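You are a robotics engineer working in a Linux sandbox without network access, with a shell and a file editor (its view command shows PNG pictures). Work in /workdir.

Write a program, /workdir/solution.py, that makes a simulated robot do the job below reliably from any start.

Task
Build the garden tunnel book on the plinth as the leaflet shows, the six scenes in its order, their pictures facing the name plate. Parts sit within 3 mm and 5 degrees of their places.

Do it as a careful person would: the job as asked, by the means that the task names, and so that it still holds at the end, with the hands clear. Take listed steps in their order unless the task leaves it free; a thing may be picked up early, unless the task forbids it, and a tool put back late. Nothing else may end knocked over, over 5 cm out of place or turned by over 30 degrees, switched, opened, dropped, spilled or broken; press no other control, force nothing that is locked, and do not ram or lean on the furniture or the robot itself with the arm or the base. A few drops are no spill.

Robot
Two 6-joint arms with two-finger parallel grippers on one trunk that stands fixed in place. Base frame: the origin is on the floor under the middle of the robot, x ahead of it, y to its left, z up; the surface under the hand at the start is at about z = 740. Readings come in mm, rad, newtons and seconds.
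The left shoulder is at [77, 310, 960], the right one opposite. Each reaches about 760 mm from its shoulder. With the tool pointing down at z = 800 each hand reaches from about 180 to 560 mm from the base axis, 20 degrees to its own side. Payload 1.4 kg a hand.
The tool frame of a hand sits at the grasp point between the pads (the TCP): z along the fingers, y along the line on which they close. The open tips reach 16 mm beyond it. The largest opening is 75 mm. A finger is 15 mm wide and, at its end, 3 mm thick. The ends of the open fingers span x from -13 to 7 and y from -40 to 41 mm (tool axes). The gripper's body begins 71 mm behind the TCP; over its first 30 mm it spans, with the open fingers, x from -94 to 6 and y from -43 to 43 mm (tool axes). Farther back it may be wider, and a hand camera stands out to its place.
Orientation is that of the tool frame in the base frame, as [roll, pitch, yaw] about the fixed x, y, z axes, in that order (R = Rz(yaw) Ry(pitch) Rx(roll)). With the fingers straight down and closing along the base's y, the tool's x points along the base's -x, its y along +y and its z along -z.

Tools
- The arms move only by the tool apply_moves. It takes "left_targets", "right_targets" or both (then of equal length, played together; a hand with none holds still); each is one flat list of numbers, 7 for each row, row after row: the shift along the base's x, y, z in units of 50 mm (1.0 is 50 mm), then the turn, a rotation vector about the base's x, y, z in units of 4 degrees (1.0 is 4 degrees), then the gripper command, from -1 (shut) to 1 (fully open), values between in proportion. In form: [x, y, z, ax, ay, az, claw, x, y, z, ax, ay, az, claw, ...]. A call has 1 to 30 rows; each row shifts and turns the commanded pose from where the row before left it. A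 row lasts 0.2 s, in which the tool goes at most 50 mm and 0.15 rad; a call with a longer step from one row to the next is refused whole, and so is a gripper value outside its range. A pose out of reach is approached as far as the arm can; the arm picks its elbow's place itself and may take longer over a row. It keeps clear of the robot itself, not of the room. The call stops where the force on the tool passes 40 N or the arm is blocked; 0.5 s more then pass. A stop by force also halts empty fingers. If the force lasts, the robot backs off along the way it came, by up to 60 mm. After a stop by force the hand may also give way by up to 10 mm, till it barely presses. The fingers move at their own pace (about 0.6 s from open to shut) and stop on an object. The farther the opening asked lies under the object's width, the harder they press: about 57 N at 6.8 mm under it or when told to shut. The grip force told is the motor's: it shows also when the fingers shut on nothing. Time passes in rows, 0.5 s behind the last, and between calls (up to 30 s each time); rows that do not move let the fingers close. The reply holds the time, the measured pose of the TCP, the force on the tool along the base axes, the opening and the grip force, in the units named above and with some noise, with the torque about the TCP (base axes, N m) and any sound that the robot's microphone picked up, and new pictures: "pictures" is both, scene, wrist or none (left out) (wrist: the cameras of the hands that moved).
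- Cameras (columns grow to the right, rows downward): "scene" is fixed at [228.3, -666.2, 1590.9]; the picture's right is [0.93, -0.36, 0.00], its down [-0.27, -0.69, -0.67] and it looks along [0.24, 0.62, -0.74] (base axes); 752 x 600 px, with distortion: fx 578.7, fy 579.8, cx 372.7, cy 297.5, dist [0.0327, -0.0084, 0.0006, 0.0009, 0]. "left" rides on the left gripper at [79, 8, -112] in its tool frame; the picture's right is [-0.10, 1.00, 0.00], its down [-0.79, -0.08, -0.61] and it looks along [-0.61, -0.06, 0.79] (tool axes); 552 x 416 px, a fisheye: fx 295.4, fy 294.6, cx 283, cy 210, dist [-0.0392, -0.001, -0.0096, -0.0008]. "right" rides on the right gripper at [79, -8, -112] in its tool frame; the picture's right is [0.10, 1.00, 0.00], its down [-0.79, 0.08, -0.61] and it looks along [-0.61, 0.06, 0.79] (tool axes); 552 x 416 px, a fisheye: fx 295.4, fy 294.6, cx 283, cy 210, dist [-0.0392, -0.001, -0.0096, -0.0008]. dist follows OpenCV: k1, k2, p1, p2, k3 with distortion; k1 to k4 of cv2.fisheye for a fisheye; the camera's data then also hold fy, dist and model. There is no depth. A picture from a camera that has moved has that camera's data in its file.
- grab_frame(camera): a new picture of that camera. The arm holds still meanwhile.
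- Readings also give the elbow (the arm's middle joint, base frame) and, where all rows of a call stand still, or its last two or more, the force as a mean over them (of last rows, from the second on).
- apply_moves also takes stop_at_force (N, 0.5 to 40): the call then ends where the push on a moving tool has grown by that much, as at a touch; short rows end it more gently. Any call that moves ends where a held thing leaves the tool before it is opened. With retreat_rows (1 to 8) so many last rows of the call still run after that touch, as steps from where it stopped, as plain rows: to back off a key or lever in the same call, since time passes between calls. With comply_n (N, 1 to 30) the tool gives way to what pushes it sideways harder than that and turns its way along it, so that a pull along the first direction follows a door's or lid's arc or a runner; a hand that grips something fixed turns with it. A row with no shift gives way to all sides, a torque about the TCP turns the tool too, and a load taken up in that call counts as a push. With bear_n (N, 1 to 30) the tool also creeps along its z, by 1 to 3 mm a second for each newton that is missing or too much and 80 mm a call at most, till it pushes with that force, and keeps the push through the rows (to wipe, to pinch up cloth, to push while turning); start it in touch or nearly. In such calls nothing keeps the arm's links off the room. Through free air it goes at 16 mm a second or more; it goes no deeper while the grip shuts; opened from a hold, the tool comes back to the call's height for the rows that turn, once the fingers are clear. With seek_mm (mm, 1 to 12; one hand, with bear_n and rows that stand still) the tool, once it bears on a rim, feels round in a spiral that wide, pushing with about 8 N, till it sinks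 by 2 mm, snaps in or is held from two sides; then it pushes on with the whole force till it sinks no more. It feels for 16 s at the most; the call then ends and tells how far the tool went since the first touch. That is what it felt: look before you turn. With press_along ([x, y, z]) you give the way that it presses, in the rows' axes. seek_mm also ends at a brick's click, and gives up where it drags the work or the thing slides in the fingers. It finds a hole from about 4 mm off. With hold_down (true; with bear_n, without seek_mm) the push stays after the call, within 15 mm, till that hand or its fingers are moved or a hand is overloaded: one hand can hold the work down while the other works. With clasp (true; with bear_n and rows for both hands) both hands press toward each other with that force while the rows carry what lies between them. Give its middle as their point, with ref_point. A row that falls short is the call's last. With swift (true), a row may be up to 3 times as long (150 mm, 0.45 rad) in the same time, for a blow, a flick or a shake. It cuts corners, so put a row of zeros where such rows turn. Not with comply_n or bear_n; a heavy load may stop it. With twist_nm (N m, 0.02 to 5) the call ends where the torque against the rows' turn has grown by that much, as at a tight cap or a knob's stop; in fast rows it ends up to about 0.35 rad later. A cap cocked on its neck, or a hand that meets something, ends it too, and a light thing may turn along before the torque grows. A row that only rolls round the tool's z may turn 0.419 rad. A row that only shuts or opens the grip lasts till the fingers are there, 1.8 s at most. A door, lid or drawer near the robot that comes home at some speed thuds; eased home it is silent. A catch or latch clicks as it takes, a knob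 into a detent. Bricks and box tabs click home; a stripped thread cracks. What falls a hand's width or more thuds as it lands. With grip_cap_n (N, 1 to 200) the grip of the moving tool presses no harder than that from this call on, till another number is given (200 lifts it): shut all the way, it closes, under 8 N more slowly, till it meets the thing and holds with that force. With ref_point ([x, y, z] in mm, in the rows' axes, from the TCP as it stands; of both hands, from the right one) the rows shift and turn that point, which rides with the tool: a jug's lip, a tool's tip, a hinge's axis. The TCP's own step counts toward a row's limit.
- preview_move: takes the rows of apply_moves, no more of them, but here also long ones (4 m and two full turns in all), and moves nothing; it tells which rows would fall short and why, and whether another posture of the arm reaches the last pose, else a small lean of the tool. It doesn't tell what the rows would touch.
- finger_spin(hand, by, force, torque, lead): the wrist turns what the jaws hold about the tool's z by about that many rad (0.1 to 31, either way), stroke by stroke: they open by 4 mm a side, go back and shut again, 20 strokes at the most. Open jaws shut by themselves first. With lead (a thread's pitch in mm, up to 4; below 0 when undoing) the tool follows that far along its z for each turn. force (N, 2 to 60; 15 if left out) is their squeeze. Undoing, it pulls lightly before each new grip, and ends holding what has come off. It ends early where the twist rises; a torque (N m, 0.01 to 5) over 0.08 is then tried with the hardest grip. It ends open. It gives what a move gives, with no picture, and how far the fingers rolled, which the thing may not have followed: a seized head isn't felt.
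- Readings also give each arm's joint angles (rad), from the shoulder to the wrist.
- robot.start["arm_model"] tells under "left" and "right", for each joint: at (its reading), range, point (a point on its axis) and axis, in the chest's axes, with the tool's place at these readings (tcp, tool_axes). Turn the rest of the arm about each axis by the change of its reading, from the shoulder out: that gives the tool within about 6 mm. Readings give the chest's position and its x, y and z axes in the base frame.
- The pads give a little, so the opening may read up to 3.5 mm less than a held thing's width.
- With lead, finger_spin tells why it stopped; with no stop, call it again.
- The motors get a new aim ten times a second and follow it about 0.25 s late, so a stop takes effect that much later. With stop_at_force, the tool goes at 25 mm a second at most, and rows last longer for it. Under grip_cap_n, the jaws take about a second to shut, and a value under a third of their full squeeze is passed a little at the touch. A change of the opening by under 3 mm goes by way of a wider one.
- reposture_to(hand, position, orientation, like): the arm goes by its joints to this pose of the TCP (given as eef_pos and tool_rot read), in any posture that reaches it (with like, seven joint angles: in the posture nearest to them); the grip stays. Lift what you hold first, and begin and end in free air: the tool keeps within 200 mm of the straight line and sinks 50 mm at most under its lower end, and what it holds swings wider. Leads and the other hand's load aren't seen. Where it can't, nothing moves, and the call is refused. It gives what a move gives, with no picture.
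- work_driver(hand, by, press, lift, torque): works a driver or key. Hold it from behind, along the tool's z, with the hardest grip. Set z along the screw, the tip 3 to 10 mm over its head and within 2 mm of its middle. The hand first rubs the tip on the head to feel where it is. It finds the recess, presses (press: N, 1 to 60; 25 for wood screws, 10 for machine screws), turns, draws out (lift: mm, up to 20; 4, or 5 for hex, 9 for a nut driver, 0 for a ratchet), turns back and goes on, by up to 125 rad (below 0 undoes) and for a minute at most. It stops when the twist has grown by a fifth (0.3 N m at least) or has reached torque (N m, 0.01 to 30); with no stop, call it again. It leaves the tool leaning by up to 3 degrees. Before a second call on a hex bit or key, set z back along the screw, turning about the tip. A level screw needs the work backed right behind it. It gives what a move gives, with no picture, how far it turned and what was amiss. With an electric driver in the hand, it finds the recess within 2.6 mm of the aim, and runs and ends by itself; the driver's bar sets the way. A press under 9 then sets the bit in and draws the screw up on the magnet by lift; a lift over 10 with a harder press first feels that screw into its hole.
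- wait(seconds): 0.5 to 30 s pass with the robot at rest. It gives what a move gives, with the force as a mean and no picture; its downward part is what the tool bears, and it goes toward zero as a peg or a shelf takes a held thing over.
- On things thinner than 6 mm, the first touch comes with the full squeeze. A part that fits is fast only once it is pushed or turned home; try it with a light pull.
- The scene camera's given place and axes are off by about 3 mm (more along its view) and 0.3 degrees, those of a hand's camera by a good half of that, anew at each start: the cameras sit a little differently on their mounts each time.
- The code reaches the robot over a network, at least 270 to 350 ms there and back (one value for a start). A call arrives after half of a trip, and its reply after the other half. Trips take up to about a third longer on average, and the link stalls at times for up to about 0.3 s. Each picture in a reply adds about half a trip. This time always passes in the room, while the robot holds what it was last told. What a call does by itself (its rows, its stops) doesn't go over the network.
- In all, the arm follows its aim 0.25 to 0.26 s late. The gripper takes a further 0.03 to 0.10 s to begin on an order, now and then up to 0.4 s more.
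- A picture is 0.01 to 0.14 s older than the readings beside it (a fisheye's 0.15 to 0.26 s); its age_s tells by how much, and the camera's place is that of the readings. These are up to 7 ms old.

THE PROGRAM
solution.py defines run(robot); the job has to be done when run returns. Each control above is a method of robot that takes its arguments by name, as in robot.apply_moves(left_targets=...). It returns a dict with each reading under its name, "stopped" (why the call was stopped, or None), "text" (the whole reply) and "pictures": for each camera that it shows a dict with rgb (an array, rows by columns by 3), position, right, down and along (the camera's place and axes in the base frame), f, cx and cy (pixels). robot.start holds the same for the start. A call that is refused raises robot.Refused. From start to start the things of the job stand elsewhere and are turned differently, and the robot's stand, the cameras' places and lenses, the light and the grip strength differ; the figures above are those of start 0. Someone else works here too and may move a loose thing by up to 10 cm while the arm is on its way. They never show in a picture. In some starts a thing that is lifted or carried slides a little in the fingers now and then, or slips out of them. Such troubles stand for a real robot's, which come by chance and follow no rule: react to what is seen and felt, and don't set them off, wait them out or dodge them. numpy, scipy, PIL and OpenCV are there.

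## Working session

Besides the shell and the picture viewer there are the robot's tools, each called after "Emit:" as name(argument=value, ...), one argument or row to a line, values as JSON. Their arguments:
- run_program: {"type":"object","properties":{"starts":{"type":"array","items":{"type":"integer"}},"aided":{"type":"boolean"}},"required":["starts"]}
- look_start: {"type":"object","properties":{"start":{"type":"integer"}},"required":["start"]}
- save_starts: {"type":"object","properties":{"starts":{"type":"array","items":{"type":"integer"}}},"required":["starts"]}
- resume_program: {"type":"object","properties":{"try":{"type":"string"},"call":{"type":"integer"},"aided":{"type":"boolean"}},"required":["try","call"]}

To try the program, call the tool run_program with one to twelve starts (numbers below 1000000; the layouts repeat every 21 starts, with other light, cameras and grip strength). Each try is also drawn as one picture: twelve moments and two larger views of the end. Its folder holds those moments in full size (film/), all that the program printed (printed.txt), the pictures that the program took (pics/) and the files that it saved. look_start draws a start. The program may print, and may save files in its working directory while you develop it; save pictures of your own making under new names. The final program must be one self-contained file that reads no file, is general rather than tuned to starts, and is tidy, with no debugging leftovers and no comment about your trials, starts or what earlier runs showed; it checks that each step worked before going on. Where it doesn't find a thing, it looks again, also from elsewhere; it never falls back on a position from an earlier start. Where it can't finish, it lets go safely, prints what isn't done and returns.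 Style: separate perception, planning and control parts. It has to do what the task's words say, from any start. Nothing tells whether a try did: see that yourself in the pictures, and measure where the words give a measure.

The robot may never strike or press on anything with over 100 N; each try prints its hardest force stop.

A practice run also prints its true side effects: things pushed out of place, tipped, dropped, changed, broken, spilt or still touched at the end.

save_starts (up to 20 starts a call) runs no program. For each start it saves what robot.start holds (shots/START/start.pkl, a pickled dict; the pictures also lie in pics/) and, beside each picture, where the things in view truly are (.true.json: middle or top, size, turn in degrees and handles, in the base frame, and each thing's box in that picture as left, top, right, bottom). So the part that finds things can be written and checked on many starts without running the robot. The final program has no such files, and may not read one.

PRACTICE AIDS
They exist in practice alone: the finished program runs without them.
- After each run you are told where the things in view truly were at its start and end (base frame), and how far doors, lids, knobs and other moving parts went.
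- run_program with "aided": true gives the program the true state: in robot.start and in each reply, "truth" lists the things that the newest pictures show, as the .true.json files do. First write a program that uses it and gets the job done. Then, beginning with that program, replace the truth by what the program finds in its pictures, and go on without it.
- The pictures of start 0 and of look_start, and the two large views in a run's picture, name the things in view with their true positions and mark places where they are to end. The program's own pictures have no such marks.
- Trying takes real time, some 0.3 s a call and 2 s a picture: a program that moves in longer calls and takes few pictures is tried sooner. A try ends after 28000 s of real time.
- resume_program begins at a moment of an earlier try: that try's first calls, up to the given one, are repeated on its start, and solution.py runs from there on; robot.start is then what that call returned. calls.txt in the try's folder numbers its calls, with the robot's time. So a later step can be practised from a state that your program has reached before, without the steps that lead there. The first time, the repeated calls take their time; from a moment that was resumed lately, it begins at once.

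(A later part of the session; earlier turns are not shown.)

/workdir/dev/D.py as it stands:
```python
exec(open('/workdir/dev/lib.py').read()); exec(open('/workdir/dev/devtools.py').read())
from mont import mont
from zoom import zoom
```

```bash
cd /workdir && cat src/f_planning.py src/g_control.py
```

```text
# ---------------------------------------------------------------- planning: grips and seats

TIP = 15.0     # from the tool's grasp point to the fingertips
EMPTY = 0.4    # fingers that are nearer to each other hold nothing
ROOM = 0.04    # the least distance of a joint from its limit


class Handle:
    """Where fingertips take a thing: x lies along the pads, y across them and z points up."""

    def __init__(self, pose, width, below, play):
        self.pose, self.width, self.below, self.play = pose, width, below, play
        self.opening = width + 2 * play

    def tool(self, flip, tilt):
        return self.pose @ turn(z=flip) @ turn(y=-tilt) @ DOWN @ shift(z=-TIP)

    def fits(self, opening):
        return max(EMPTY, self.width - 3.5) < opening < self.width + 2.5


RIMS = [Handle(shift(x, 0, 17) @ turn(z=90), 17, 9, 2.8) for x in both(65.5)]
TAB = Handle(shift(z=89) @ turn(z=90), 8, 11, 8)   # holds a wall that has slid down in the fingers


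def handle_of(name):
    if name in SCENES:
        return Handle(shift(z=61), 2.2, 13, 9)
    if name == "crest":
        return Handle(shift(z=31), 4, 16, 10)
    if name == "roof":
        return Handle(shift(z=11.5), 24, 11, 12)
    return Handle(shift(3.5, 0, 72) @ turn(z=90), 15, 28, 8)


class Seat:
    """Where a part belongs. Its mouth is the pose at which the part begins to enter, between its guides."""

    def __init__(self, carrier, local, depth, guides=(), slack=1.3):
        self.carrier, self.local, self.depth, self.guides, self.slack = carrier, local, depth, guides, slack

    def mouth(self):
        pose = (self.carrier.pose() if self.carrier else np.eye(4)) @ self.local @ shift(z=self.depth)
        if self.guides:
            a, b = (apply(inv(pose) @ body.pose(), point) for body, point in self.guides)
            pose = pose @ shift(*(a + b)[:2] / 2) @ turn(z=np.degrees(np.arctan((a - b)[1] / (a - b)[0])))
        return pose

    def pose(self):
        return self.mouth() @ shift(z=-self.depth)

    def offset(self, part):
        """How far the part's foot is off sideways, and how high it is above the mouth."""
        foot = part.shape.vertices[part.shape.vertices[:, 2] < 0.1]
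        offsets = apply(inv(self.mouth()) @ part.pose(), foot) - foot
        return float(np.abs(offsets[:, :2]).max()), float(offsets[:, 2].mean())

    def holds(self, part):
        if part.parent is not self.carrier:
            return False
        off, above = self.offset(part)
        return off < self.slack + 1.5 and above + self.depth < self.slack + 1.2


def seats_of(world, name):
    things = world.things
    plinth = things["plinth"]
    walls = [things[wall] for wall in WALLS if things[wall].parent is plinth and wall != name]
    if name in SCENES:
        y = 40 - 16 * SCENES.index(name)
        guides = [(wall, (4, y * np.sign(wall.local()[1, 1]), 88)) for wall in walls]
        return [Seat(plinth, shift(0, y, 26), 76, guides)]
    if name == "roof":
        guides = [(wall, (0, 0, 98)) for wall in walls]
        return [Seat(plinth, shift(z=102) @ turn(z=yaw), 10, guides) for yaw in (0, 180)]
    if name == "crest":
        roof = things["roof"]
        return [Seat(roof, turn(z=0 if roof.local()[0, 0] > 0 else 180) @ shift(z=6), 16, slack=0.8)]
    slots = [turn(z=yaw) @ shift(-53, 0, 12) for yaw in (0, 180)]
    return [Seat(plinth, slot, 14) for slot in slots if all(gap(slot, wall.local())[0] > 50 for wall in walls)]


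def seated(world, part):
    return part.root().name == "plinth" and any(seat.holds(part) for seat in seats_of(world, part.name))


class Grip:
    """A hand's way to hold a handle."""

    def __init__(self, hand, handle, flip, tilt, seat=None):
        self.hand, self.handle, self.flip, self.tilt, self.seat = hand, handle, flip, tilt, seat
        self.name = "%s flip %d tilt %d" % (hand.side, flip, tilt)  # DEV

    @property
    def held(self):
        """The tool's pose on the thing."""
        return self.handle.tool(self.flip, self.tilt)

    def tipped(self, pose):
        """A thing's pose, tipped about its foot as far as the arm's reach demands; the angle; the joints' room."""
        def tip(lean):
            return pose @ step(np.r_[0, 0, 0, lean * self.handle.pose[:3, 0]])

        way = max((-1, 1), key=lambda sign: self.hand.arm.room(tip(5 * sign) @ self.held))
        for lean in range(25):
            tool = tip(way * lean) @ self.held
            room = room_at(self.hand, tool, shift(z=10) @ tool)
            if room > ROOM or room < -1.5:
                break
        return tip(way * lean), lean, room

    def settled(self, part):
        """The part's pose in the hand, once the pads have shut on it where it stands."""
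        axes = frame(self.handle.pose[:3, :3])
        off = unstep(inv(axes) @ self.held @ inv(self.hand.pose()) @ part.pose() @ axes)
        return inv(self.held) @ axes @ step(off * (1, 0, 1, 0, 1, 0)) @ inv(axes)

    def reaches(self, seat, slant):
        """Whether the hand can bring its part into a seat, tipped by no more than a slant."""
        _, lean, room = self.tipped(seat.mouth())
        return lean <= slant and room > ROOM and room_at(self.hand, seat.pose() @ self.held) > 0


def room_at(hand, *poses):
    """How far the joints stay from their limits at these poses, both truly and as they are read."""
    return hand.arm.room(*poses, *map(hand.reading_for, poses))


def hand_points(hand, opening):
    """Points on the gripper and its camera, in the tool's frame."""
    fingers = [finger.shape.points[::3] + (0, sign * opening / 2, 0) for finger, sign in zip(hand.fingers, (-1, 1))]
    lens = hand.camera.anchor[:3, 3] + corners((-10, 22), both(15), (-25, 6))
    return np.concatenate(fingers + [hand.shape.points[::3], lens])


def distance_to(bodies, points):
    """About how far points stay from the bodies, up to 40 mm."""
    least = 40
    for body in bodies:
        local = apply(inv(body.pose()), points)
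        local = local[((local > body.shape.low - 40) & (local < body.shape.high + 40)).all(1)]
        if len(local):
            least = min(least, body.shape.clearance(local).min())
    return least


def clearance(world, points, spared=()):
    """How far points stay from the table and from all things but the spared ones."""
    return min(points[:, 2].min() - TABLE, distance_to([body for body in world.placed() if body not in spared], points))


def plan_grip(world, part, seats):
    """The easiest way to take a part and bring it to one of its seats."""
    handle, pose, options = handle_of(part.name), part.pose(), []
    for hand, flip, tilt in itertools.product(world.hands.values(), (0, 180), range(-15, 36, 5)):
        grip = Grip(hand, handle, flip, tilt)
        taken, lean, room = grip.tipped(pose)
        if room < ROOM or clearance(world, apply(taken @ grip.held, hand_points(hand, handle.opening)), [part]) < 2:
            continue
        for seat in seats:
            low = seat.pose() @ grip.held
            if room_at(hand, low) < ROOM or clearance(world, apply(low, hand_points(hand, handle.width + 7)), [part]) < 1.5:
                continue
            _, slant, far = grip.tipped(seat.mouth())
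            if slant <= 5:
                cost = abs(tilt - 8) / 10 + (lean + slant) / 2 + 10 * max(0, 0.15 - room) + 10 * max(0, 0.25 - far)
                options.append((cost, Grip(hand, handle, flip, tilt, seat)))
    return cheapest(options)


def cheapest(options):
    return min(options, key=lambda option: option[0], default=(0, None))[1]


# ---------------------------------------------------------------- planning: the plinth's place

REACH = 400.0   # from an arm's foot: here its wrist can turn the two walls to face each other


def askew(world, pose):
    """By how much a pose of the plinth is turned from the line on which the walls are brought."""
    board = world.things["wall board"].pose()[:3, 3]
    base = min((hand.arm.base for hand in world.hands.values()), key=lambda base: np.linalg.norm(board - base))
    return (heading(pose) - np.degrees(np.arctan2(pose[1, 3] - base[1], pose[0, 3] - base[0])) + 90) % 180 - 90


def within_reach(world):
    pose = world.things["plinth"].pose()
    return abs(askew(world, pose)) < 9 and all(
        abs(np.linalg.norm(pose[:2, 3] - hand.arm.base[:2]) - REACH) < 30 for hand in world.hands.values())


def swept(body, poses):
    """Points round the body's foot at each of these poses."""
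    foot = body.shape.points[body.shape.points[:, 2] < 2][::2] * (1, 1, 0) + (0, 0, BOARD_TOP / 2)
    return np.concatenate([apply(pose, foot) for pose in poses])


def plan_slide(world):
    """Poses through which the plinth slides to where both arms reach it, clear of the boards."""
    plinth, options = world.things["plinth"], []
    start, base = plinth.pose(), world.hands["left"].arm.base
    ideal = base[0] + np.sqrt(REACH ** 2 - base[1] ** 2)
    for x, y, late in itertools.product((0, -12, 12), (0, -12, 12, -24, 24), (1, 2, 3)):
        way = (ideal + x, y) - start[:2, 3]
        yaw = -askew(world, shift(*way) @ start)
        path = [shift(share * way[0], share ** late * way[1]) @ start @ turn(z=share ** late * yaw)
                for share in np.linspace(0, 1, 13)[1:]]
        board, roof = (distance_to([world.things[name] for name in names], swept(plinth, path[2:]))
                       for names in (BOARDS, ["roof"]))
        options.append((np.hypot(x, y) + late + 4 * max(0, 25 - board) + 2 * max(0, 25 - max(roof, 0)), path))
    return cheapest(options)


def plan_drag(world, path):
    """The grip on the plinth's rim that gets farthest along a path, and the poses that it gets to."""
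    plinth, options = world.things["plinth"], []
    for hand, rim, flip, tilt in itertools.product(world.hands.values(), RIMS, (0, 180), range(-10, 31, 5)):
        tool, points = rim.tool(flip, tilt), hand_points(hand, rim.opening)
        room, count = room_at(hand, shift(z=12) @ plinth.pose() @ tool), -1
        for pose in [plinth.pose()] + path:
            here = room_at(hand, pose @ tool)
            if min(here, room) < ROOM or clearance(world, apply(pose @ tool, points), [plinth]) < 5:
                break
            room, count = min(room, here), count + 1
        if count > 1:
            cost = abs(tilt) / 10 + 10 * max(0, 0.3 - room) - 10 * count
            options.append((cost, (Grip(hand, rim, flip, tilt), path[:count])))
    return cheapest(options) or (None, [])


def free_seats(world, part, path):
    """Places on the table, near a part, at which it is out of the way of the plinth's path and of all else."""
    others = [body for body in world.placed() if body is not part]
    lane = swept(world.things["plinth"], path)
    poses = [shift(x, y, TABLE) @ turn(z=heading(part.pose()) + yaw)
             for x, y, yaw in itertools.product((320, 360), range(-320, 321, 40), (0, 90))]
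    poses = [pose for pose in poses if distance_to(others, swept(part, [pose])) > 15
             and np.linalg.norm(lane - pose[:3, 3], axis=1).min() > 130]
    return [Seat(None, pose, 0, slack=8) for pose in sorted(poses, key=lambda pose: gap(pose, part.pose())[0])[:8]]


# ---------------------------------------------------------------- planning: paths and views

RUNG = 12.0    # the step in which hands rise and sink
APART = 12.0   # the least distance between the arms on their ways
TIPS = np.array([[0, 0, TIP]])


def rise(hand, pose, load, height):
    """Poses that lift the tool until its load is above a height. The hand leans as its reach demands."""
    middle = apply(pose, (load.min(0) + load.max(0)) / 2)
    out = apply(pose, Arm.WRIST)[:2] - hand.arm.base[:2]
    axis = np.array([out[1], -out[0], 0]) / np.linalg.norm(out)
    path, lean = [], 0
    while not path or apply(path[-1], load)[:, 2].min() < height:
        rung = shift(*middle) @ step(np.r_[0, 0, RUNG * len(path), lean * axis]) @ shift(*-middle) @ pose
        if lean >= 50 or room_at(hand, rung) > ROOM:
            path.append(rung)
        else:
            lean += 1
    return path


def ladder(hand, pose, far):
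    """Poses from one upward, until the fingertips have risen that far."""
    return rise(hand, pose, TIPS, apply(pose, TIPS)[0, 2] + far - 0.5)


def bridge(hand, start, goal, load):
    """Poses between two others, by way of the joints, on which the load keeps its height."""
    a, b = hand.arm.solve(start)[0], hand.arm.solve(goal)[0]
    count = int(np.abs(b - a).max() / 0.05) + 1
    floor = min(apply(pose, load)[:, 2].min() for pose in (start, goal))
    path = [hand.arm.chain(a + (b - a) * k / count)[0] for k in range(1, count)]
    return [shift(z=max(0, floor - apply(pose, load)[:, 2].min())) @ pose for pose in path]


def route(world, hand, goal):
    """Three legs of poses that take the tool up, over all things and down to a pose."""
    part = world.held(hand)
    load = np.array(corners(both(7), both(hand.opening / 2 + 3), (TIP,)))
    if part:
        load = apply(part.local(), part.shape.vertices)
    tops = [body.outer()[:, 2].max() for body in world.placed() if not isinstance(body.parent, Hand)]
    height = 20 + (max(tops) if not world.missing() else TABLE + 150)
    up, down = rise(hand, hand.pose(), load, height), rise(hand, goal, load, height)
    return [up[1:], bridge(hand, up[-1], down[-1], load) + down[-1:], down[-2::-1]]


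def rest_pose(hand):
    return shift(280, 1.2 * hand.arm.base[1], 950) @ DOWN


def arm_balls(hand, pose):
    """Centres and radii of balls that cover a hand and its forearm."""
    joints = hand.arm.chain(hand.arm.solve(pose)[0])[1]
    own = apply(pose, [(-10, 0, -15), (-45, 0, -85), (-45, 0, -150), (25, 0, -135), (85, 0, -122)])
    return np.r_[own, np.linspace(joints[2], joints[3], 5), joints[4:5]], np.r_[40, 65, 45, 25, 25, [50] * 6]


def arms_apart(hand, pose, other, other_pose):
    (a, a_radii), (b, b_radii) = arm_balls(hand, pose), arm_balls(other, other_pose)
    return (np.linalg.norm(a[:, None] - b, axis=2) - a_radii[:, None] - b_radii).min()


def leeway(world, hand, goal):
    """How far a hand's route to a pose stays from the other arm."""
    other = world.other(hand)
    return min(arms_apart(hand, pose, other, other.pose()) for leg in route(world, hand, goal) for pose in leg)


def view_pose(target, yaw, pitch, distance, aim):
    """A tool pose whose camera sees the target by an angle off the fingers' direction."""
    pose = turn(z=yaw) @ turn(y=-pitch) @ DOWN
    ray = np.array([-np.sin(np.radians(aim)), 0, np.cos(np.radians(aim))])
    return shift(*target) @ pose @ shift(*-(distance * ray + (79, 0, -112)))


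def plan_overview(hand, spot, yaw):
    """Where a hand looks down on a spot of the table as steeply as it can; the yaw counts toward the other hand."""
    for pitch, distance in itertools.product(range(0, 41, 5), (350, 320)):
        pose = view_pose((*spot, TABLE), -yaw * np.sign(hand.arm.base[1]), pitch, distance, 17)
        if room_at(hand, pose) > 0.1:
            return pose
    return None


def plan_watch(world, hand, target, facing, tools):
    """Where a hand has a good view of a face while the other hand takes these poses."""
    options = []
    for yaw, pitch, distance in itertools.product(range(10, 131, 15), (45, 35, 25), (280, 310, 340, 380)):
        pose = view_pose(target, -yaw * np.sign(hand.arm.base[1]), pitch, distance, 22)
        ray = (target - apply(pose, (79, 0, -112))) / distance
        options.append((min(abs(ray @ facing), 0.7) - distance / 500, len(options), pose))
    for _, _, pose in sorted(options, reverse=True):
        if (room_at(hand, pose) > 0.1 and min(arms_apart(hand, pose, world.other(hand), tool) for tool in tools) > 25
                and clearance(world, apply(pose, hand_points(hand, 75))) > 30 and leeway(world, hand, pose) > APART):
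            return pose
    return None


# ---------------------------------------------------------------- control: moving the hands

class Trouble(Exception):
    """A step has not worked."""


def change(a, b):
    """The shift and turn from one pose to another, in the base's axes."""
    return np.r_[b[:3, 3] - a[:3, 3], Rotation.from_matrix(b[:3, :3] @ a[:3, :3].T).as_rotvec(degrees=True)]


class Driver:
    """Moves the hands to true poses and hands the readings on to the estimate."""
    ROW_MM, ROW_DEG, OPEN = 40.0, 7.5, 75.0

    def __init__(self, robot, world):
        self.robot, self.world = robot, world
        self.jaws = {side: self.OPEN for side in SIDES}
        self.lag = {side: np.zeros(6) for side in SIDES}

    def call(self, control, **arguments):
        try:
            return control(**arguments)
        except self.robot.Refused as refusal:
            raise Trouble(f"the robot has refused: {refusal}") from None

    def play(self, hand, readings, rest=1, **options):
        """Sends the steps along these readings, and then rows that stand still."""
        steps = [change(a, b) for a, b in zip([hand.reading] + readings, readings)] + [np.zeros(6)] * rest
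        rows = [[*six[:3] / 50, *six[3:] / 4, 2 * self.jaws[hand.side] / self.OPEN - 1] for six in steps]
        goal = ([hand.reading] + readings)[-1]
        for first in range(0, len(rows), 30):
            targets = {hand.side + "_targets": np.ravel(rows[first:first + 30]).tolist()}
            reply = self.call(self.robot.apply_moves, **targets, **options)
            for each in self.world.hands.values():
                each.read(reply)
            remark(reply, hand, goal)  # DEV
            if reply["stopped"]:
                self.lag[hand.side] = np.zeros(6)
                raise Trouble(f"the {hand.side} arm has stopped: {reply['stopped']}")
        self.lag[hand.side] += change(hand.reading, goal)

    def follow(self, hand, *legs):
        """Plays the legs of a path with as few rows as keep close to it, pausing at the end of each."""
        rows = [hand.reading]
        for leg in filter(None, legs):
            fine = rows[-1:]
            for reading in map(hand.reading_for, leg):
                start = fine[-1]
                far, angle = gap(start, reading)
                count = int(max(far / self.ROW_MM, angle / self.ROW_DEG) * 4) + 1
                fine += [blend(start, reading, (k + 1) / count) for k in range(count)]
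            for here, after in zip(fine[1:], fine[2:]):
                far, angle = gap(rows[-1], after)
                bend = gap(rows[-1], here)[0] + gap(here, after)[0] - far
                if far > self.ROW_MM or angle > self.ROW_DEG or bend > 0.7:
                    rows.append(here)
            rows += fine[-1:] * 2
        self.play(hand, rows[1:], rest=0)

    def glide(self, hand, poses, pace, **options):
        """Moves the tool in straight lines through true poses, by so many mm a row."""
        rows = [hand.reading]
        for pose in poses:
            start, goal = rows[-1], hand.reading_for(pose)
            far, angle = gap(start, goal)
            count = int(max(far / pace, angle / 2.5)) + 1
            rows += [blend(start, goal, (k + 1) / count) for k in range(count)]
        self.play(hand, rows[1:], **options)

    def lift(self, hand, far):
        path = ladder(hand, hand.pose(), far)[1:]
        try:
            self.follow(hand, path)
        except Trouble:   # a finger that brushes what it has let go of ends the move
            if self.world.held(hand):
                raise
            self.follow(hand, path[-1:])

    def park(self, hand):
        if gap(hand.pose(), rest_pose(hand))[0] > 40:
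            self.follow(hand, *route(self.world, hand, rest_pose(hand)))

    def make_way(self, hand):
        """Parks a hand; first the other one, if that is in its way."""
        other = self.world.other(hand)
        if leeway(self.world, hand, rest_pose(hand)) < min(0, leeway(self.world, other, rest_pose(other))):
            self.park(other)
        self.park(hand)

    def travel(self, hand, pose, opening=None, legs=3):
        """Takes the tool up, over all things and down to a pose; the other hand makes way if it has to.
        The jaws change only when they are up."""
        if leeway(self.world, hand, pose) < APART:
            self.make_way(self.world.other(hand))
        path = route(self.world, hand, pose)[:legs]
        if opening is not None and opening != self.jaws[hand.side]:
            self.follow(hand, path.pop(0))
            self.jaws[hand.side] = opening
        self.follow(hand, *path)
        if legs == 3 and gap(hand.pose(), pose)[0] > 40:
            raise Trouble(f"the {hand.side} hand has not got to its place")

    def set_jaws(self, hand, opening, **options):
        self.jaws[hand.side] = opening
        self.play(hand, [], rest=2, **options)
        self.lag[hand.side] = np.zeros(6)

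    def relax(self, hand, sink):
        """Takes back the pull that the soft joints have built up since the jaws were set, and sinks a little."""
        back, pose = shift(z=-sink) @ step(-self.lag[hand.side]), hand.pose()
        self.follow(hand, [frame(back[:3, :3] @ pose[:3, :3], pose[:3, 3] + back[:3, 3])])

    def snap(self, hand):
        return Picture(self.call(self.robot.grab_frame, camera=hand.side)["pictures"][hand.side])
```

```bash
cd /workdir && cat src/h_job.py; cat dev/build.py
```

```text
# ---------------------------------------------------------------- control: the job

class Builder:
    """Carries out the leaflet's steps and checks each of them."""
    ORDER = (*WALLS, *SCENES, "roof", "crest")
    TRIES = 6

    def __init__(self, robot):
        self.start = robot.start  # DEV
        self.world = World(robot.start)
        self.driver = Driver(robot, self.world)
        self.hands = list(self.world.hands.values())
        self.plinth = self.world.things["plinth"]
        self.parts = [self.world.things[name] for name in self.ORDER]
        self.grip = None
        self.homes = {}   # where each part has been taken from

    def steps(self):
        return [self.survey, self.bring_plinth, self.read_plate,
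                *(functools.partial(self.fit, part) for part in self.parts), self.inspect]

    def attempt(self, task):
        """Does a step. After a trouble it takes stock and tries again, a few times."""
        for count in range(self.TRIES):
            try:
                if count:
                    self.take_stock()
                return task()
            except Trouble as trouble:
                print(trouble)
        raise Trouble("too many tries")

    # finding things

    def look(self, hand, body, *others):
        """Takes a picture to update the estimate. Returns how well it bears out the body and its carrier."""
        outlines, root = self.world.track(hand, self.driver.snap(hand), body, *others), body.root()
        return support(outlines, [root] + self.world.riders(root))

    def overview(self, hand, spot, yaw):
        """Looks down on a spot: fits the known things, forgets those that are gone and searches for the missing."""
        world, pose = self.world, plan_overview(hand, spot, yaw)
        if pose is None:
            return
        self.driver.travel(hand, pose, Driver.OPEN)
        picture = self.driver.snap(hand)
        outlines = world.survey(hand, picture)
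        note("   view", hand.side[0], scores(outlines))  # DEV
        for body in [body for body in outlines if not body.parent and extent(outlines, [body]) > 150]:
            if support(outlines, [body]) < 0.5 and support(world.track(hand, picture, body), [body]) < 0.3:
                body.forget()
        for part in self.homes:
            for seat in [self.homes[part]] + seats_of(world, part.name):
                if part.lost and seat.carrier and seat.carrier.found():
                    guess = functools.partial(part.put, seat.carrier, seat.local, (1, 1, 3, 3, 2, 1))
                    world.confirm(hand, picture, part, guess, 40)
        world.discover(hand, picture)

    def survey(self):
        """Looks over the table with both hands."""
        for hand in self.hands:
            side = np.sign(hand.arm.base[1])
            for spot, yaw in (((530, 280 * side), 60), ((540, 280 * side), 0), ((450, 0), 70)):
                self.overview(hand, spot, yaw)
        self.search()

    def search(self):
        """Looks for what is missing, first where it was last, then all over the table."""
        spots = [body.pose()[:2, 3] for body in self.world.missing() if body.anchor is not None]
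        for spot, yaw in itertools.product(spots + corners((520, 340), (0, 180, -180, 400, -400)), (30, 80)):
            hand = self.world.hands[SIDES[int(spot[1] < 0)]]
            if self.world.missing():
                self.overview(self.world.other(hand) if self.world.held(hand) else hand, spot, yaw)
        if self.world.missing():
            raise Trouble("cannot find: " + ", ".join(body.name for body in self.world.missing()))

    def take_stock(self):
        """Notes whether a part has left the fingers, and finds again what is lost."""
        for hand in self.hands:
            if self.world.held(hand) and hand.opening < EMPTY:
                self.world.held(hand).forget()
                self.driver.set_jaws(hand, self.grip.handle.opening)
        self.search()

    def watch(self, hand, target, facing):
        """Takes a picture of a face at the plinth, with the other hand out of the way; none if it can't."""
        other = self.world.other(hand)
        self.driver.make_way(other)
        view = plan_watch(self.world, hand, target, facing, [rest_pose(other)])
        if view is None:
            return None
        self.driver.travel(hand, view, Driver.OPEN)
        return self.driver.snap(hand)

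    def read_plate(self):
        """Finds the end of the plinth that bears the name plate."""
        pose = self.plinth.pose()
        for hand in sorted(self.hands, key=lambda hand: -abs(pose[:2, 1] @ (pose[:2, 3] - hand.arm.base[:2]))):
            picture = self.watch(hand, pose[:3, 3], pose[:3, 1])
            if picture and support(self.world.track(hand, picture, self.plinth), [self.plinth]) > 0.5:
                side = self.world.plate_side(hand, picture)
                if side:
                    self.plinth.pivot = self.plinth.pivot @ turn(z=180 * (side > 0))
                    return
        self.plinth.forget()
        raise Trouble("cannot see the name plate")

    def inspect(self):
        """Looks at the finished book with both hands and puts right what is out of place."""
        for part in self.parts:
            self.world.loosen(part, (0.3, 0.3, 0.5, 0.3, 0.3, 0.3))
        for hand in reversed(self.hands):
            pose = self.plinth.pose()
            picture = self.watch(hand, pose[:3, 3] + (0, 0, 90), pose[:3, 1])
            if picture:
                self.world.track(hand, picture, *self.parts[-2:])
        note("final", *(f"{part.name} {unstep(inv(self.plinth.pose()) @ part.pose())}\n" for part in self.parts))  # DEV
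        self.fit(self.parts[-1])
        if self.undone():
            raise Trouble("out of place: " + ", ".join(self.undone()))

    def undone(self):
        return [part.name for part in self.parts if not seated(self.world, part)]

    # taking hold

    def aim(self, body, grip):
        """Looks at a thing from above its handle. Returns where the fingertips are, in the handle's axes."""
        hand, before = grip.hand, body.pose() @ grip.handle.pose
        if self.look(hand, body) < 0.35:
            body.root().forget()
            raise Trouble(f"the {body.name} is not where it was")
        if gap(before, body.pose() @ grip.handle.pose)[0] > 25:
            raise Trouble(f"the {body.name} has been moved")
        off = apply(inv(body.pose() @ grip.handle.pose) @ hand.pose(), TIPS)[0]
        note("   aim", off, "lean", unstep(body.local())[3], "joints", hand.joints)  # DEV
        return off

    def seize(self, body, grip, squeeze):
        """Brings the fingers down on both sides of a handle and shuts them; gently, if that tips the thing."""
        hand, handle, driver = grip.hand, grip.handle, self.driver

        def rungs(above):
            return ladder(hand, body.pose() @ grip.held, handle.below + above)[::-1]

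        def centred():
            off = self.aim(body, grip)
            return np.hypot(off[0] / 2, off[1]) < handle.play / 2

        driver.travel(hand, rungs(3 + RUNG)[0], handle.opening)
        sure = centred() and handle.play > 5
        for _ in range(4):
            driver.follow(hand, rungs(3)[:1])
            if sure or centred():
                break
        driver.glide(hand, rungs(3)[1:], 1.2 * RUNG)
        if self.aim(body, grip)[2] > 7:
            driver.lift(hand, RUNG)
            raise Trouble(f"the fingers have not got round the {body.name}")
        pose, lean, _ = grip.tipped(body.pose())
        tool = pose @ grip.held
        note("   closing lean", lean, "abs", unstep(inv(body.root().pose()) @ tool @ inv(grip.held))[3])  # DEV
        if np.linalg.norm(unstep(inv(tool) @ hand.pose())[:3] / (2, 1, 1.5)) > 1.4:
            driver.glide(hand, [tool], 4)
        driver.set_jaws(hand, 0, grip_cap_n=8 if lean > 2 else squeeze)
        note("   shut", hand.opening, unstep(inv(tool) @ hand.pose()))  # DEV
        if not handle.fits(hand.opening):
            driver.set_jaws(hand, handle.opening)
            raise Trouble(f"the fingers have missed the {body.name}")
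        return lean > 2

    def take(self, part, grip):
        note("take", part.name, grip.name)  # DEV
        hand, carrier = grip.hand, part.root()
        self.grip = grip
        try:
            gently = self.seize(part, grip, 30)
            holder = self.world.holder(part)
            self.homes[part] = Seat(*holder, 14) if holder else Seat(None, part.pose(), 0, slack=8)
            part.put(hand, grip.settled(part), (1.5, 0.4, 1.5, 1.5, 2, 0.8), grip.handle.pose)
        finally:
            self.world.jostle(carrier)
        self.driver.glide(hand, [shift(z=10) @ hand.pose()], 5, rest=0)
        self.driver.lift(hand, RUNG)
        if gently:
            self.driver.set_jaws(hand, 0, grip_cap_n=30)
        self.check_hold(part)
        self.look(hand, part)

    def check_hold(self, part):
        """Feels whether a part is still held. A wall that has slid down is held by its thinner top."""
        grip, hand = self.grip, self.grip.hand
        if hand.opening < EMPTY:
            raise Trouble(f"the {part.name} has slipped out")
        if part.name in WALLS and grip.handle is not TAB and TAB.fits(hand.opening):
            print(f"the {part.name} has slid down in the fingers")
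            grip.handle = TAB
            part.put(hand, inv(grip.held), (3, 0.4, 3, 1.5, 4, 0.8), TAB.pose)
            self.look(hand, part)

    # the plinth

    def bring_plinth(self):
        """Slides the plinth to where the arms reach all of its seats. The roof is set aside if it is in the way."""
        roof = self.world.things["roof"]
        for _ in range(5):
            if within_reach(self.world):
                return
            path = plan_slide(self.world)
            if roof.parent in self.hands or not roof.parent and distance_to([roof], swept(self.plinth, path)) < 8:
                self.move(roof, free_seats(self.world, roof, path))
            else:
                self.drag(path)
        raise Trouble("the plinth is not within reach")

    def drag(self, path):
        grip, path = plan_drag(self.world, path)
        if not grip:
            raise Trouble("no hand reaches the plinth")
        note("drag", grip.name, len(path), unstep(path[-1]))  # DEV
        hand, driver = grip.hand, self.driver
        driver.make_way(self.world.other(hand))
        self.seize(self.plinth, grip, 200)
        held = inv(hand.pose()) @ self.plinth.pose()

        def place():
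            return level(hand.pose() @ held)

        try:
            driver.glide(hand, [shift(z=12) @ hand.pose()], 6)   # takes most of the weight off the table
            for poses in (path, path[-1:], path[-1:]):
                far, angle = gap(place(), path[-1])
                note("   drag", far, angle, driver.lag[hand.side], hand.opening)  # DEV
                if far > 6 or angle > 3:
                    driver.glide(hand, [pose @ inv(place()) @ hand.pose() for pose in poses], 12)
        finally:
            if hand.opening > EMPTY:
                driver.relax(hand, 4)
            self.world.set_down(self.plinth, place(), 8)
            driver.set_jaws(hand, grip.handle.opening)
            driver.lift(hand, 6 * RUNG)
        if self.look(hand, self.plinth) < 0.4:
            self.plinth.forget()
            raise Trouble("the plinth is not where it was left")
        note("   dragged", unstep(self.plinth.pose()), askew(self.world, self.plinth.pose()))  # DEV

    # putting parts in

    def fit(self, part):
        """Brings a part to its place in the book, unless it is there."""
        if seated(self.world, part):
            return
        if part.parent in self.hands and not self.grip.reaches(self.grip.seat, 12):
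            self.put_back(part)
        self.move(part, seats_of(self.world, part.name))

    def move(self, part, seats):
        if part.parent not in self.hands:
            grip = plan_grip(self.world, part, seats)
            if not grip:
                if seats and seats[0].carrier:
                    self.bring_plinth()
                raise Trouble(f"no hand has reached both the {part.name} and its place")
            self.take(part, grip)
        self.insert(part, self.grip)

    def post(self, grip):
        """Sets the idle hand where its camera sees the part go in."""
        watcher, mouth = self.world.other(grip.hand), grip.seat.mouth()
        tools = [mouth @ shift(z=z) @ grip.held for z in (-grip.seat.depth, 40)]
        pose = plan_watch(self.world, watcher, mouth[:3, 3] + (0, 0, 10), (mouth @ grip.handle.pose)[:3, 1], tools)
        if pose is not None and gap(pose, watcher.pose())[0] > 25:
            self.driver.travel(watcher, pose, Driver.OPEN)

    def measure(self, part, grip, doubt=None):
        """Looks at a held part and its seat with both cameras. Returns its offset from the seat's mouth."""
        self.check_hold(part)
        if doubt:
            self.world.loosen(part, doubt)
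        seat, before = grip.seat, grip.seat.mouth()
        carriers = [seat.carrier.root()] if seat.carrier else []
        for hand in (self.world.other(grip.hand), grip.hand):
            self.look(hand, part, *carriers)
        note("  offset", *seat.offset(part), unstep(inv(seat.mouth()) @ part.pose()), "in hand", unstep(inv(grip.handle.pose) @ grip.held @ part.local() @ grip.handle.pose))  # DEV
        if gap(before, seat.mouth())[0] > 15:
            raise Trouble(f"the {part.name}'s place has been moved")
        return seat.offset(part)

    def insert(self, part, grip):
        """Carries a held part over its seat, lines it up by sight and lowers it in."""
        hand, seat, driver = grip.hand, grip.seat, self.driver

        def goal(height):
            return grip.tipped(seat.mouth() @ shift(z=height))[0] @ inv(part.local())

        for legs in (1, 2, 3):
            self.check_hold(part)
            driver.travel(hand, goal(14), legs=legs)
        self.post(grip)
        self.measure(part, grip, (2, 0.2, 2, 0.5, 3, 0.3))
        for height in (6, 2.5, 2.5, 2.5, 2.5):
            driver.glide(hand, [goal(height)], 4)
            off, above = self.measure(part, grip)
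            if off < seat.slack and above < 5:
                break
        for height, pace in ((-min(12, seat.depth - 3), 3), (-seat.depth - 0.7, 8)):
            driver.glide(hand, [goal(height)], pace)
            off, above = self.measure(part, grip, (0.5, 0.1, 1, 0.3, 1, 0.2))
            if above > max(height, -seat.depth) + 6:
                raise Trouble(f"the {part.name} has not gone in")
        if above > 1.2 - seat.depth:
            driver.glide(hand, [goal(-seat.depth - 1.5)], 3)
        self.release(part, grip)

    def release(self, part, grip):
        hand, seat = grip.hand, grip.seat
        self.driver.set_jaws(hand, grip.handle.width + 7)
        part.put(seat.carrier, seat.local, np.array([1, 1, 1.2, 0.8, 0.8, 0.5]) * seat.slack)
        self.driver.lift(hand, grip.handle.below + 24)
        self.look(self.world.other(hand), part)
        note("  seated", 1, seat.offset(part)[0], seat.offset(part)[1] + seat.depth, unstep(inv(seat.local) @ part.local()))  # DEV
        if not seat.holds(part):
            raise Trouble(f"the {part.name} is not seated")

    def put_back(self, part):
        """Returns a held part to where it was taken from; failing that, lets go of it there."""
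        self.grip.seat = self.homes[part]
        try:
            self.insert(part, self.grip)
        except Trouble:
            self.driver.set_jaws(self.grip.hand, self.grip.handle.opening)
            part.forget()
            raise

    def withdraw(self):
        """Empties the hands and takes them clear."""
        held = [part for part in self.parts if part.parent in self.hands]
        for action, what in [(self.put_back, part) for part in held] + [(self.driver.make_way, hand) for hand in self.hands]:
            try:
                action(what)
            except Trouble as trouble:
                print(trouble)


def run(robot):
    builder = Builder(robot)
    try:
        for task in builder.steps():
            builder.attempt(task)
    except Trouble:
        print("not done: " + ", ".join(builder.undone() or ["the last check"]))
    builder.withdraw()
"""build.py [experiment.py]: concatenates src into dev/lib.py and solution.py"""
import sys,glob,re
src=''.join(open(f).read() for f in sorted(glob.glob('/workdir/src/[a-z]_*.py')))
open('/workdir/dev/lib.py','w').write(src)
if len(sys.argv)>1:
    if sys.argv[1]=='final': out=''.join(l for l in src.splitlines(True) if not l.rstrip().endswith('# DEV'))
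    else: out=src+'\n\n'+'\n\n'.join(open(f).read() for f in sys.argv[1:])
    open('/workdir/solution.py','w').write(out)
```

```bash
cd /workdir && cat dev/e4.py dev/devtools.py dev/cfg.py dev/sub.py; ls; ls tries 2>/dev/null | tail -30
```

```text
def dump(b,rec,k):
    w=b.world; nm=lambda x:getattr(x,'name',getattr(x,'side',None))
    pickle.dump(dict(k=k,n=rec.n,state=w.state,spread=w.spread,jaws=b.driver.jaws,start=b.start,things={k:(nm(t.parent),t.anchor,t.pivot) for k,t in w.things.items()}),open('%02d.ck'%k,'wb'))
def load(path,rec):
    c=pickle.load(open(path,'rb')); now=rec.start; rec.start=c['start']; rec.n=c['n']; b=Builder(rec); w=b.world
    for H in b.hands: H.read(now)
    b.driver.jaws=c['jaws']; w.state,w.spread=c['state'],c['spread']
    for k,(p,a,pv) in c['things'].items(): t=w.things[k]; t.pivot=pv; t.parent=w.things.get(p) or w.hands.get(p); t.anchor=a; t.lost=a is None
    return b,c['k']
def record_views(rec):
    VV={}
    def snapshot(w,H): return dict(cam=H.camera.pose(),tool=H.pose(),poses={b.name:b.pose() for b in w.placed()},held={b.name:b.parent.side for b in w.placed() if hasattr(b.parent,'side')},parents={b.name:getattr(b.parent,'name',None) for b in w.placed()},
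        grip={'%s%d'%(h.side,k):b.pose() for h in w.hands.values() for k,b in enumerate([h]+h.fingers)},errors=w.state[H.rows].copy(),foot=w.state[H.foot.rows].copy(),joints=H.joints.copy())
    def hook(name):
        old=getattr(World,name)
        def f(w,H,pic,*a):
            i=len(rec.log)-1
            if i not in VV: VV[i]=dict(i=i,n=rec.n,tag=rec.tag,side=H.side,before=snapshot(w,H),mask=np.packbits(w.mask(H,pic)))
            r=old(w,H,pic,*a); VV[i].update(snapshot(w,H)); return r
        setattr(World,name,f)
    for n in ('survey','track','discover'): hook(n)
    return VV
RESUME=None; LAST=99; SETUP=None
def run(robot):
    global NOTES,print
    NOTES=open('notes.txt','w'); k=0
    def print(*a): note('!!',*a); _print('[%d/%d]'%(k,rec.n),' '.join(map(str,a))[:100])
    rec=Rec(robot); VV=record_views(rec)
    b,first=load(RESUME,rec) if RESUME else (Builder(rec),0)
    if SETUP: SETUP(b,rec)
    try:
        try:
            for k,task in list(enumerate(b.steps()))[first:LAST]:
                note('== step',k,'call',rec.n,'t',rec.last['time_s'],'real',round(time.time()-rec.t0),'cpu',round(time.process_time())); dump(b,rec,k); rec.tag=k
                b.attempt(task)
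        except Trouble: print('NOT DONE',b.undone())
        if LAST==99: b.withdraw()
    finally:
        pickle.dump(rec.log,open('log.pkl','wb')); pickle.dump(list(VV.values()),open('views.pkl','wb'))
        for t in b.world.placed(): note(t.name,unstep(t.pose()))
import pickle, time, sys
np.set_printoptions(precision=2,suppress=True,linewidth=200)
def tpose(t,dz):
    return shift(*t['centre'])@turn(z=t['yaw'])@shift(z=-dz)
NAMES={'plinth':'weighted plinth','wall board':'board for walls and scenes','roof board':'board for roof and scenes','roof':'pergola roof','crest':'gold crest','blue':'blue sky scene','yellow':'yellow cottage scene','green':'green fence scene','purple':'purple vine scene','pink':'pink blossom scene','cream':'cream arch scene'}
def truth_world(start,truth=None):
    w=World(start); T={t['name']:t for t in truth or start['truth']}
    for n in ('plinth',*BOARDS): w.things[n].put(None,shift(*T[NAMES[n]]['centre'][:2],TABLE)@turn(z=T[NAMES[n]]['yaw']),(.5,.5,.1,.05,.05,.5))
    w.things['roof'].put(None,tpose(T[NAMES['roof']],11),(2,2,3,5,5,1))
    return w
def draw(pic,outl,s=3,crop=False):
    im=cv2.resize(np.clip(pic.rgb[...,::-1],0,255).astype(np.uint8),None,fx=s,fy=s,interpolation=cv2.INTER_CUBIC); A=[]
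    for o in outl:
        P=o.pixels+o.normals*o.expected[:,None]; A.append(P)
        for p,h in zip(P,o.hits): cv2.circle(im,(int((p[0]+.5)*s*8-4),int((p[1]+.5)*s*8-4)),7,(0,255,0) if h else (0,0,255),-1,cv2.LINE_AA,3)
    if crop and A:
        A=np.concatenate(A); a=np.maximum((A.min(0)-12)*s,0).astype(int); b=((A.max(0)+12)*s).astype(int); im=im[a[1]:b[1],a[0]:b[0]]
    return im
def rectify(pic,cam,T,xs,zs,res=8,plane='xz',off=0):
    u,v=np.meshgrid(np.arange(xs[0],xs[1],1/res),np.arange(zs[1],zs[0],-1/res)); o=0*u+off
    P=np.stack({'xz':[u,o,v],'xy':[u,v,o],'yz':[o,u,v]}[plane],-1); uv=pic.project(apply(inv(cam)@T,P)).astype(np.float32)
    im=cv2.remap(np.clip(pic.rgb[...,::-1],0,255).astype(np.uint8),uv[...,0],uv[...,1],cv2.INTER_CUBIC)
    for x in range(int(np.ceil(xs[0]/10))*10,int(xs[1])+1,10):
        X=int((x-xs[0])*res); cv2.putText(im,str(x),(X-10,12),0,.4,(0,255,255),1)
        for z in range(int(np.ceil(zs[0]/10))*10,int(zs[1])+1,10):
            Z=int((zs[1]-z)*res); cv2.circle(im,(X,Z),1,(0,255,255),-1); cv2.putText(im,str(z),(0,Z+4),0,.4,(0,255,255),1)
    return im
def render(w,pic,cam):
    h,ww=pic.rgb.shape[:2]; uv=np.stack(np.meshgrid(np.arange(ww),np.arange(h)),-1).reshape(-1,2); S=w.solids()
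    return np.concatenate([cast(S,cam,pic.rays(uv[i:i+20000]))[1] for i in range(0,len(uv),20000)]).reshape(h,ww,3)[...,::-1].astype(np.uint8)
class Rec:
    """robot wrapper that logs all calls"""
    def __init__(s,robot,n=0): s.r=robot; s.start=robot.start; s.Refused=robot.Refused; s.log=[('start',robot.start)]; s.last=robot.start; s.tag=''; s.n=n; s.truth=robot.start.get('truth'); s.t0=time.time()
    def __getattr__(s,k):
        def f(**kw):
            r=getattr(s.r,k)(**kw); s.n+=1
            if 'left_opening' in r: s.last=r
            s.log.append((s.tag,dict(s.last,pictures=r.get('pictures'),truth=r.get('truth'),call=k,kw=kw,n=s.n)))
            return r
        return f
    def save(s): pickle.dump(s.log,open('log.pkl','wb')); print('calls',s.n,'robot time',s.last['time_s'],'real',round(time.time()-s.t0))
def state(d,H):
    r=d.reply; s=H.side
    return 'pos %s F %s T %s op %s gf %s stop %s %s'%(H.pose()[:3,3],r[s+'_ft_force'],r[s+'_wrist_torque'],r[s+'_opening'],r[s+'_gripper_force'],r['stopped'],[l for l in r['text'].split('\n') if ':' not in l or 'sound' in l.lower() or 'reach' in l])
def scores(o): return ' '.join('%s %d/%d'%(SHORT.get(b.name,b.name[:4]),v.share.sum(),100*v.score) for b,v in o.items())
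def lookpose(target,yaw,pitch,dist,roll=0,el=25):
    R=turn(z=yaw)@turn(y=-pitch)@turn(x=roll)@DOWN
    ray=apply(R,[-np.sin(np.radians(el)),0,np.cos(np.radians(el))])
    return frame(R[:3,:3],np.array(target)-dist*ray-apply(R,[79,0,-112]))
def room(H,T): return H.arm.solve(H.reading_for(T))[1]
def checkpoint(name,rec,w,d):
    pickle.dump(dict(n=rec.n,state=w.state,spread=w.spread,jaws=d.jaws,things={k:(getattr(b.parent,'name',getattr(b.parent,'side',None)),b.anchor,b.pivot) for k,b in w.things.items()},start=rec.start0 if 'start0' in rec.__dict__ else rec.start),open(name+'.ck','wb')); print('checkpoint',name,'call',rec.n)
def restore(path,robot):
    c=pickle.load(open(path,'rb')); w=truth_world(c['start']); rec=Rec(robot,c['n']); rec.start0=c['start']; d=Driver(rec,w); d.take(robot.start); d.jaws=c['jaws']
    w.state,w.spread=c['state'],c['spread']
    for k,(p,a,pv) in c['things'].items(): w.things[k].pivot=pv; w.things[k].parent=w.things.get(p) or w.hands.get(p); w.things[k].anchor=a
    return rec,w,d
def hold(w,H,b,doubt=(1,.5,1,.5,1,.5)):
    b.put(H,inv(H.pose())@b.pose(),doubt)
def replay(run,skip=(),upto=None):
    L=pickle.load(open(run+'/log.pkl','rb')); w=truth_world(L[0][1]); V=[]
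    for i,(tag,r) in enumerate(L[:upto]):
        if 'left_opening' in r: last=r
        for h in SIDES:
            if h in (r.get('pictures') or {}):
                for H in w.hands.values(): H.read(last)
                H=w.hands[h]; pic=Picture(r['pictures'][h]); o=w.observe(H,pic,w.placed())
                V.append(dict(i=i,tag=tag,side=h,pic=pic,cam=H.camera.pose(),tool=H.pose(),op=H.opening,mask=w.mask(H,pic),poses={b.name:b.pose() for b in w.placed()},sc={b.name:(len(v.index),v.score) for b,v in o.items()}))
    return w,V
import inspect
def defaults(fn): return {k:float(v.default) for k,v in inspect.signature(fn).parameters.items() if v.default is not inspect._empty}
class Fixed:
    def __init__(s,shape,T,name=''): s.shape,s.T,s.name=shape,T,name
    def pose(s): return s.T
def refine(fn,names,free,w,V,par=None,iters=4,sd=(.5,.5,.5,.4,.4,.4),arg=lambda n:(),limit=(2.5,1.6,1,.7,.6,.6),prior=.03):
    par=dict(defaults(fn),**(par or {})); shapes={n:b.shape for n,b in w.things.items()}; X={}
    for it in range(iters):
        H=np.eye(len(free))*prior; g=np.zeros(len(free)); sc=[]; dP={}; out=[]
        for n in names:
            sh=shapes[n]=Shape(fn(*arg(n),**par)); tg=np.array(sh.tags)
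            def pts(p):
                Vx=[np.array(v,float) for _,v in fn(*arg(n),**p)]
                return np.array([Vx[ip][a]*(1-t)+Vx[ip][b]*t for ip,a,b,t in sh.tags])
            p0=pts(par); dP[n]=np.stack([(pts(dict(par,**{k:par[k]+.01}))-p0)/.01 for k in free],-1)
        for iv,v in enumerate(V):
            solids=[(shapes.get(n) or v['shapes'][n],T) for n,T in v['poses'].items()]
            for n in names:
                if n not in v['poses'] or np.linalg.norm(v['poses'][n][:3,3]-v['cam'][:3,3])>380: continue
                x=X.get((iv,n),np.zeros(6)); M=shift(*shapes[n].middle)
                b=Fixed(shapes[n],v['poses'][n]@M@step(x)@inv(M),n); S=[(sh,b.T if T is v['poses'][n] else T) for sh,T in solids]
                o=Outline(b,v['pic'],v['cam'],S,v['mask'])
                if len(o.index)<20: continue
                o.search(v['cam'],np.eye(6)*100,limit[it]); dx=np.zeros(6); Pi=np.diag(1/np.square(sd))
                for k in range(4):
                    A,p=o.match(dx); dx=np.linalg.solve(A+Pi,p-Pi@x)
                X[iv,n]=x+dx; sc.append((o.score,len(o.index))); out.append((v,o))
                if o.score<.25: continue
                r=o.found-o.slopes@dx; wt=o.good*o.share/(1+(r/o.width)**2)**2/(2*o.width)**2
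                Jd=np.einsum('nc,nck->nk',o.slopes[:,:3],dP[n][o.index]); Jc=o.slopes; Hc=np.linalg.inv((Jc.T*wt)@Jc+Pi); C=(Jc.T*wt)@Jd
                H+=(Jd.T*wt)@Jd-C.T@Hc@C; g+=(Jd.T*wt)@r
        d=np.linalg.solve(H,g)
        for k,x in zip(free,d): par[k]+=x
        sc=np.array(sc)
    print(fn.__name__,'score %.3f'%(sc[:,0]@sc[:,1]/sc[:,1].sum()),', '.join('%s=%.2f(%.2f)'%(k,par[k],s) for k,s in zip(free,np.sqrt(np.diag(np.linalg.inv(H))))))
    return par,out
def showfit(out,path,n=6,cols=3,s=4):
    from mont import mont
    out=sorted(out,key=lambda x:-x[1].share.sum())[:2*n:2]
    mont([draw(v['pic'],[o],s,True) for v,o in out],path,cols,1)
def view_outlines(v,shapes,names,limit=.6):
    pic=Picture(v['data']); S=[(shapes[n],T) for n,T in v['poses'].items()]+[(shapes['grip'+k[-1]],T) for k,T in v['grip'].items()]; out=[]
    for n in names:
        o=Outline(Fixed(shapes[n],v['poses'][n],n),pic,v['cam'],S,v['mask'])
        if len(o.index)>8: o.search(v['cam'],np.eye(6)*100,limit); o.match(np.zeros(6)); out.append(o)
    return pic,out
def all_shapes(): return dict(kit(),grip0=Shape(palm_pieces()),grip1=Shape(finger_pieces(-1)),grip2=Shape(finger_pieces(1)))
def shot(k):
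    import json,glob
    st=pickle.load(open('/workdir/shots/%d/start.pkl'%k,'rb')); T={}
    for f in glob.glob('/workdir/shots/%d/pics/*.true.json'%k): T.update({t['name']:t for t in json.load(open(f))['things']})
    return st,T

VERBOSE=True; NOTES=sys.stdout; _print=print
def note(*a):
    if VERBOSE: _print(*[('%.2f'%x if isinstance(x,(float,np.floating)) else x) for x in a],file=NOTES,flush=True)

SHORT={'first wall':'W1','second wall':'W2','wall board':'BL','roof board':'BR','left finger':'f','right finger':'f'}
def remark(reply,hand,goal):
    odd=[l for l in reply['text'].split('\n') if not l.startswith(('left_','right_','time_s','chest','head pan','stops so far','left joints','right joints'))]
    f=np.array(reply[hand.side+'_ft_force']); e=change(goal,hand.reading)
    if odd or reply['stopped'] or np.abs(f).max()>7 or np.abs(e[:3]).max()>7: note('   REPLY',hand.side[0],'t',reply['time_s'],'F',f,'miss',e.round(1),'op',hand.opening,odd,reply['stopped'])

def sub(f,*pairs):
    f='/workdir/'+f; s=open(f).read()
    for a,b in pairs:
        assert s.count(a)==1,(f,a,s.count(a)); s=s.replace(a,b)
    open(f,'w').write(s)
def cut(f,a,b,new):
    f='/workdir/'+f; s=open(f).read(); assert s.count(a)==1,(a,s.count(a)); i=s.index(a); j=s.index(b,i) if b else len(s); open(f,'w').write(s[:i]+new+s[j:])
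dev
pics
runs
shots
solution.py
src
start0
```

```bash
cd /workdir && ls runs | tail -30; ls runs/016* | head -60; cat runs/016*92*/printed.txt; cat dev/t30.py dev/t33.py
```

```text
014_start63
014_start64
014_start66
014_start68
014_start71
014_start78
015_start80
015_start81
015_start82
015_start83
015_start84
015_start85
015_start86
015_start87
015_start88
015_start89
015_start90
015_start91
016_start100
016_start81
016_start88
016_start90
016_start92
016_start93
016_start94
016_start95
016_start96
016_start97
016_start98
016_start99
runs/016_start100:
00.ck
01.ck
02.ck
03.ck
04.ck
05.ck
06.ck
07.ck
08.ck
09.ck
10.ck
11.ck
12.ck
13.ck
calls.txt
film
film.png
log.pkl
notes.txt
pics
printed.txt
solution.py
views.pkl

runs/016_start81:
00.ck
01.ck
02.ck
03.ck
04.ck
05.ck
06.ck
07.ck
08.ck
09.ck
10.ck
11.ck
12.ck
13.ck
calls.txt
film
film.png
log.pkl
notes.txt
pics
printed.txt
solution.py
views.pkl

runs/016_start88:
00.ck
01.ck
02.ck
03.ck
04.ck
05.ck
06.ck
07.ck
08.ck
[3/41] the first wall has slid down in the fingers
[11/290] the fingers have missed the roof
import pickle,sys,numpy as np
np.set_printoptions(precision=1,suppress=True,linewidth=200)
L=pickle.load(open('/workdir/runs/%s/log.pkl'%sys.argv[1],'rb')); a,b=int(sys.argv[2]),int(sys.argv[3])
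for tag,r in L[a:b+1]:
    kw={k:(len(v)//7 if 'targets' in k else v) for k,v in r['kw'].items()}
    if r['call']=='grab_frame': print(r['n'],'grab',kw); continue
    s='left' if 'left_targets' in kw else 'right'
    print(r['n'],r['time_s'],kw,np.array(r[s+'_eef_pos']),'op',r[s+'_opening'],'gf',r[s+'_gripper_force'],np.array(r[s+'_ft_force']),r['stopped'],[l for l in r['text'].split('\n') if 'heard' in l])
exec(open('/workdir/dev/D.py').read())
import glob,os
for d in sorted(glob.glob('/workdir/runs/%s_*'%sys.argv[1]),key=lambda d:int(d.split('start')[1])):
    k=int(d.split('start')[1]); st,T=shot(k%21); line='%d '%k
    for ck,names in (('01',('plinth','roof','wall board','roof board')),('11',('roof',))):
        if not os.path.exists(d+'/%s.ck'%ck): continue
        c=pickle.load(open(d+'/%s.ck'%ck,'rb')); w=World(c['start']); w.state=c['state']
        for n,(p,a,pv) in c['things'].items(): t=w.things[n]; t.pivot=pv; t.parent=w.things.get(p); t.anchor=a
        for n in names:
            if NAMES[n] in T:
                e=w.things[n].pose(); t=T[NAMES[n]]; dy=(heading(e)-t['yaw']+90)%180-90; dd=e[:2,3]-t['centre'][:2]
                line+='%s%s %s %.0f | '%('*** ' if np.linalg.norm(dd)>10 else '',n,dd.round(),dy)
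    print(line)
```

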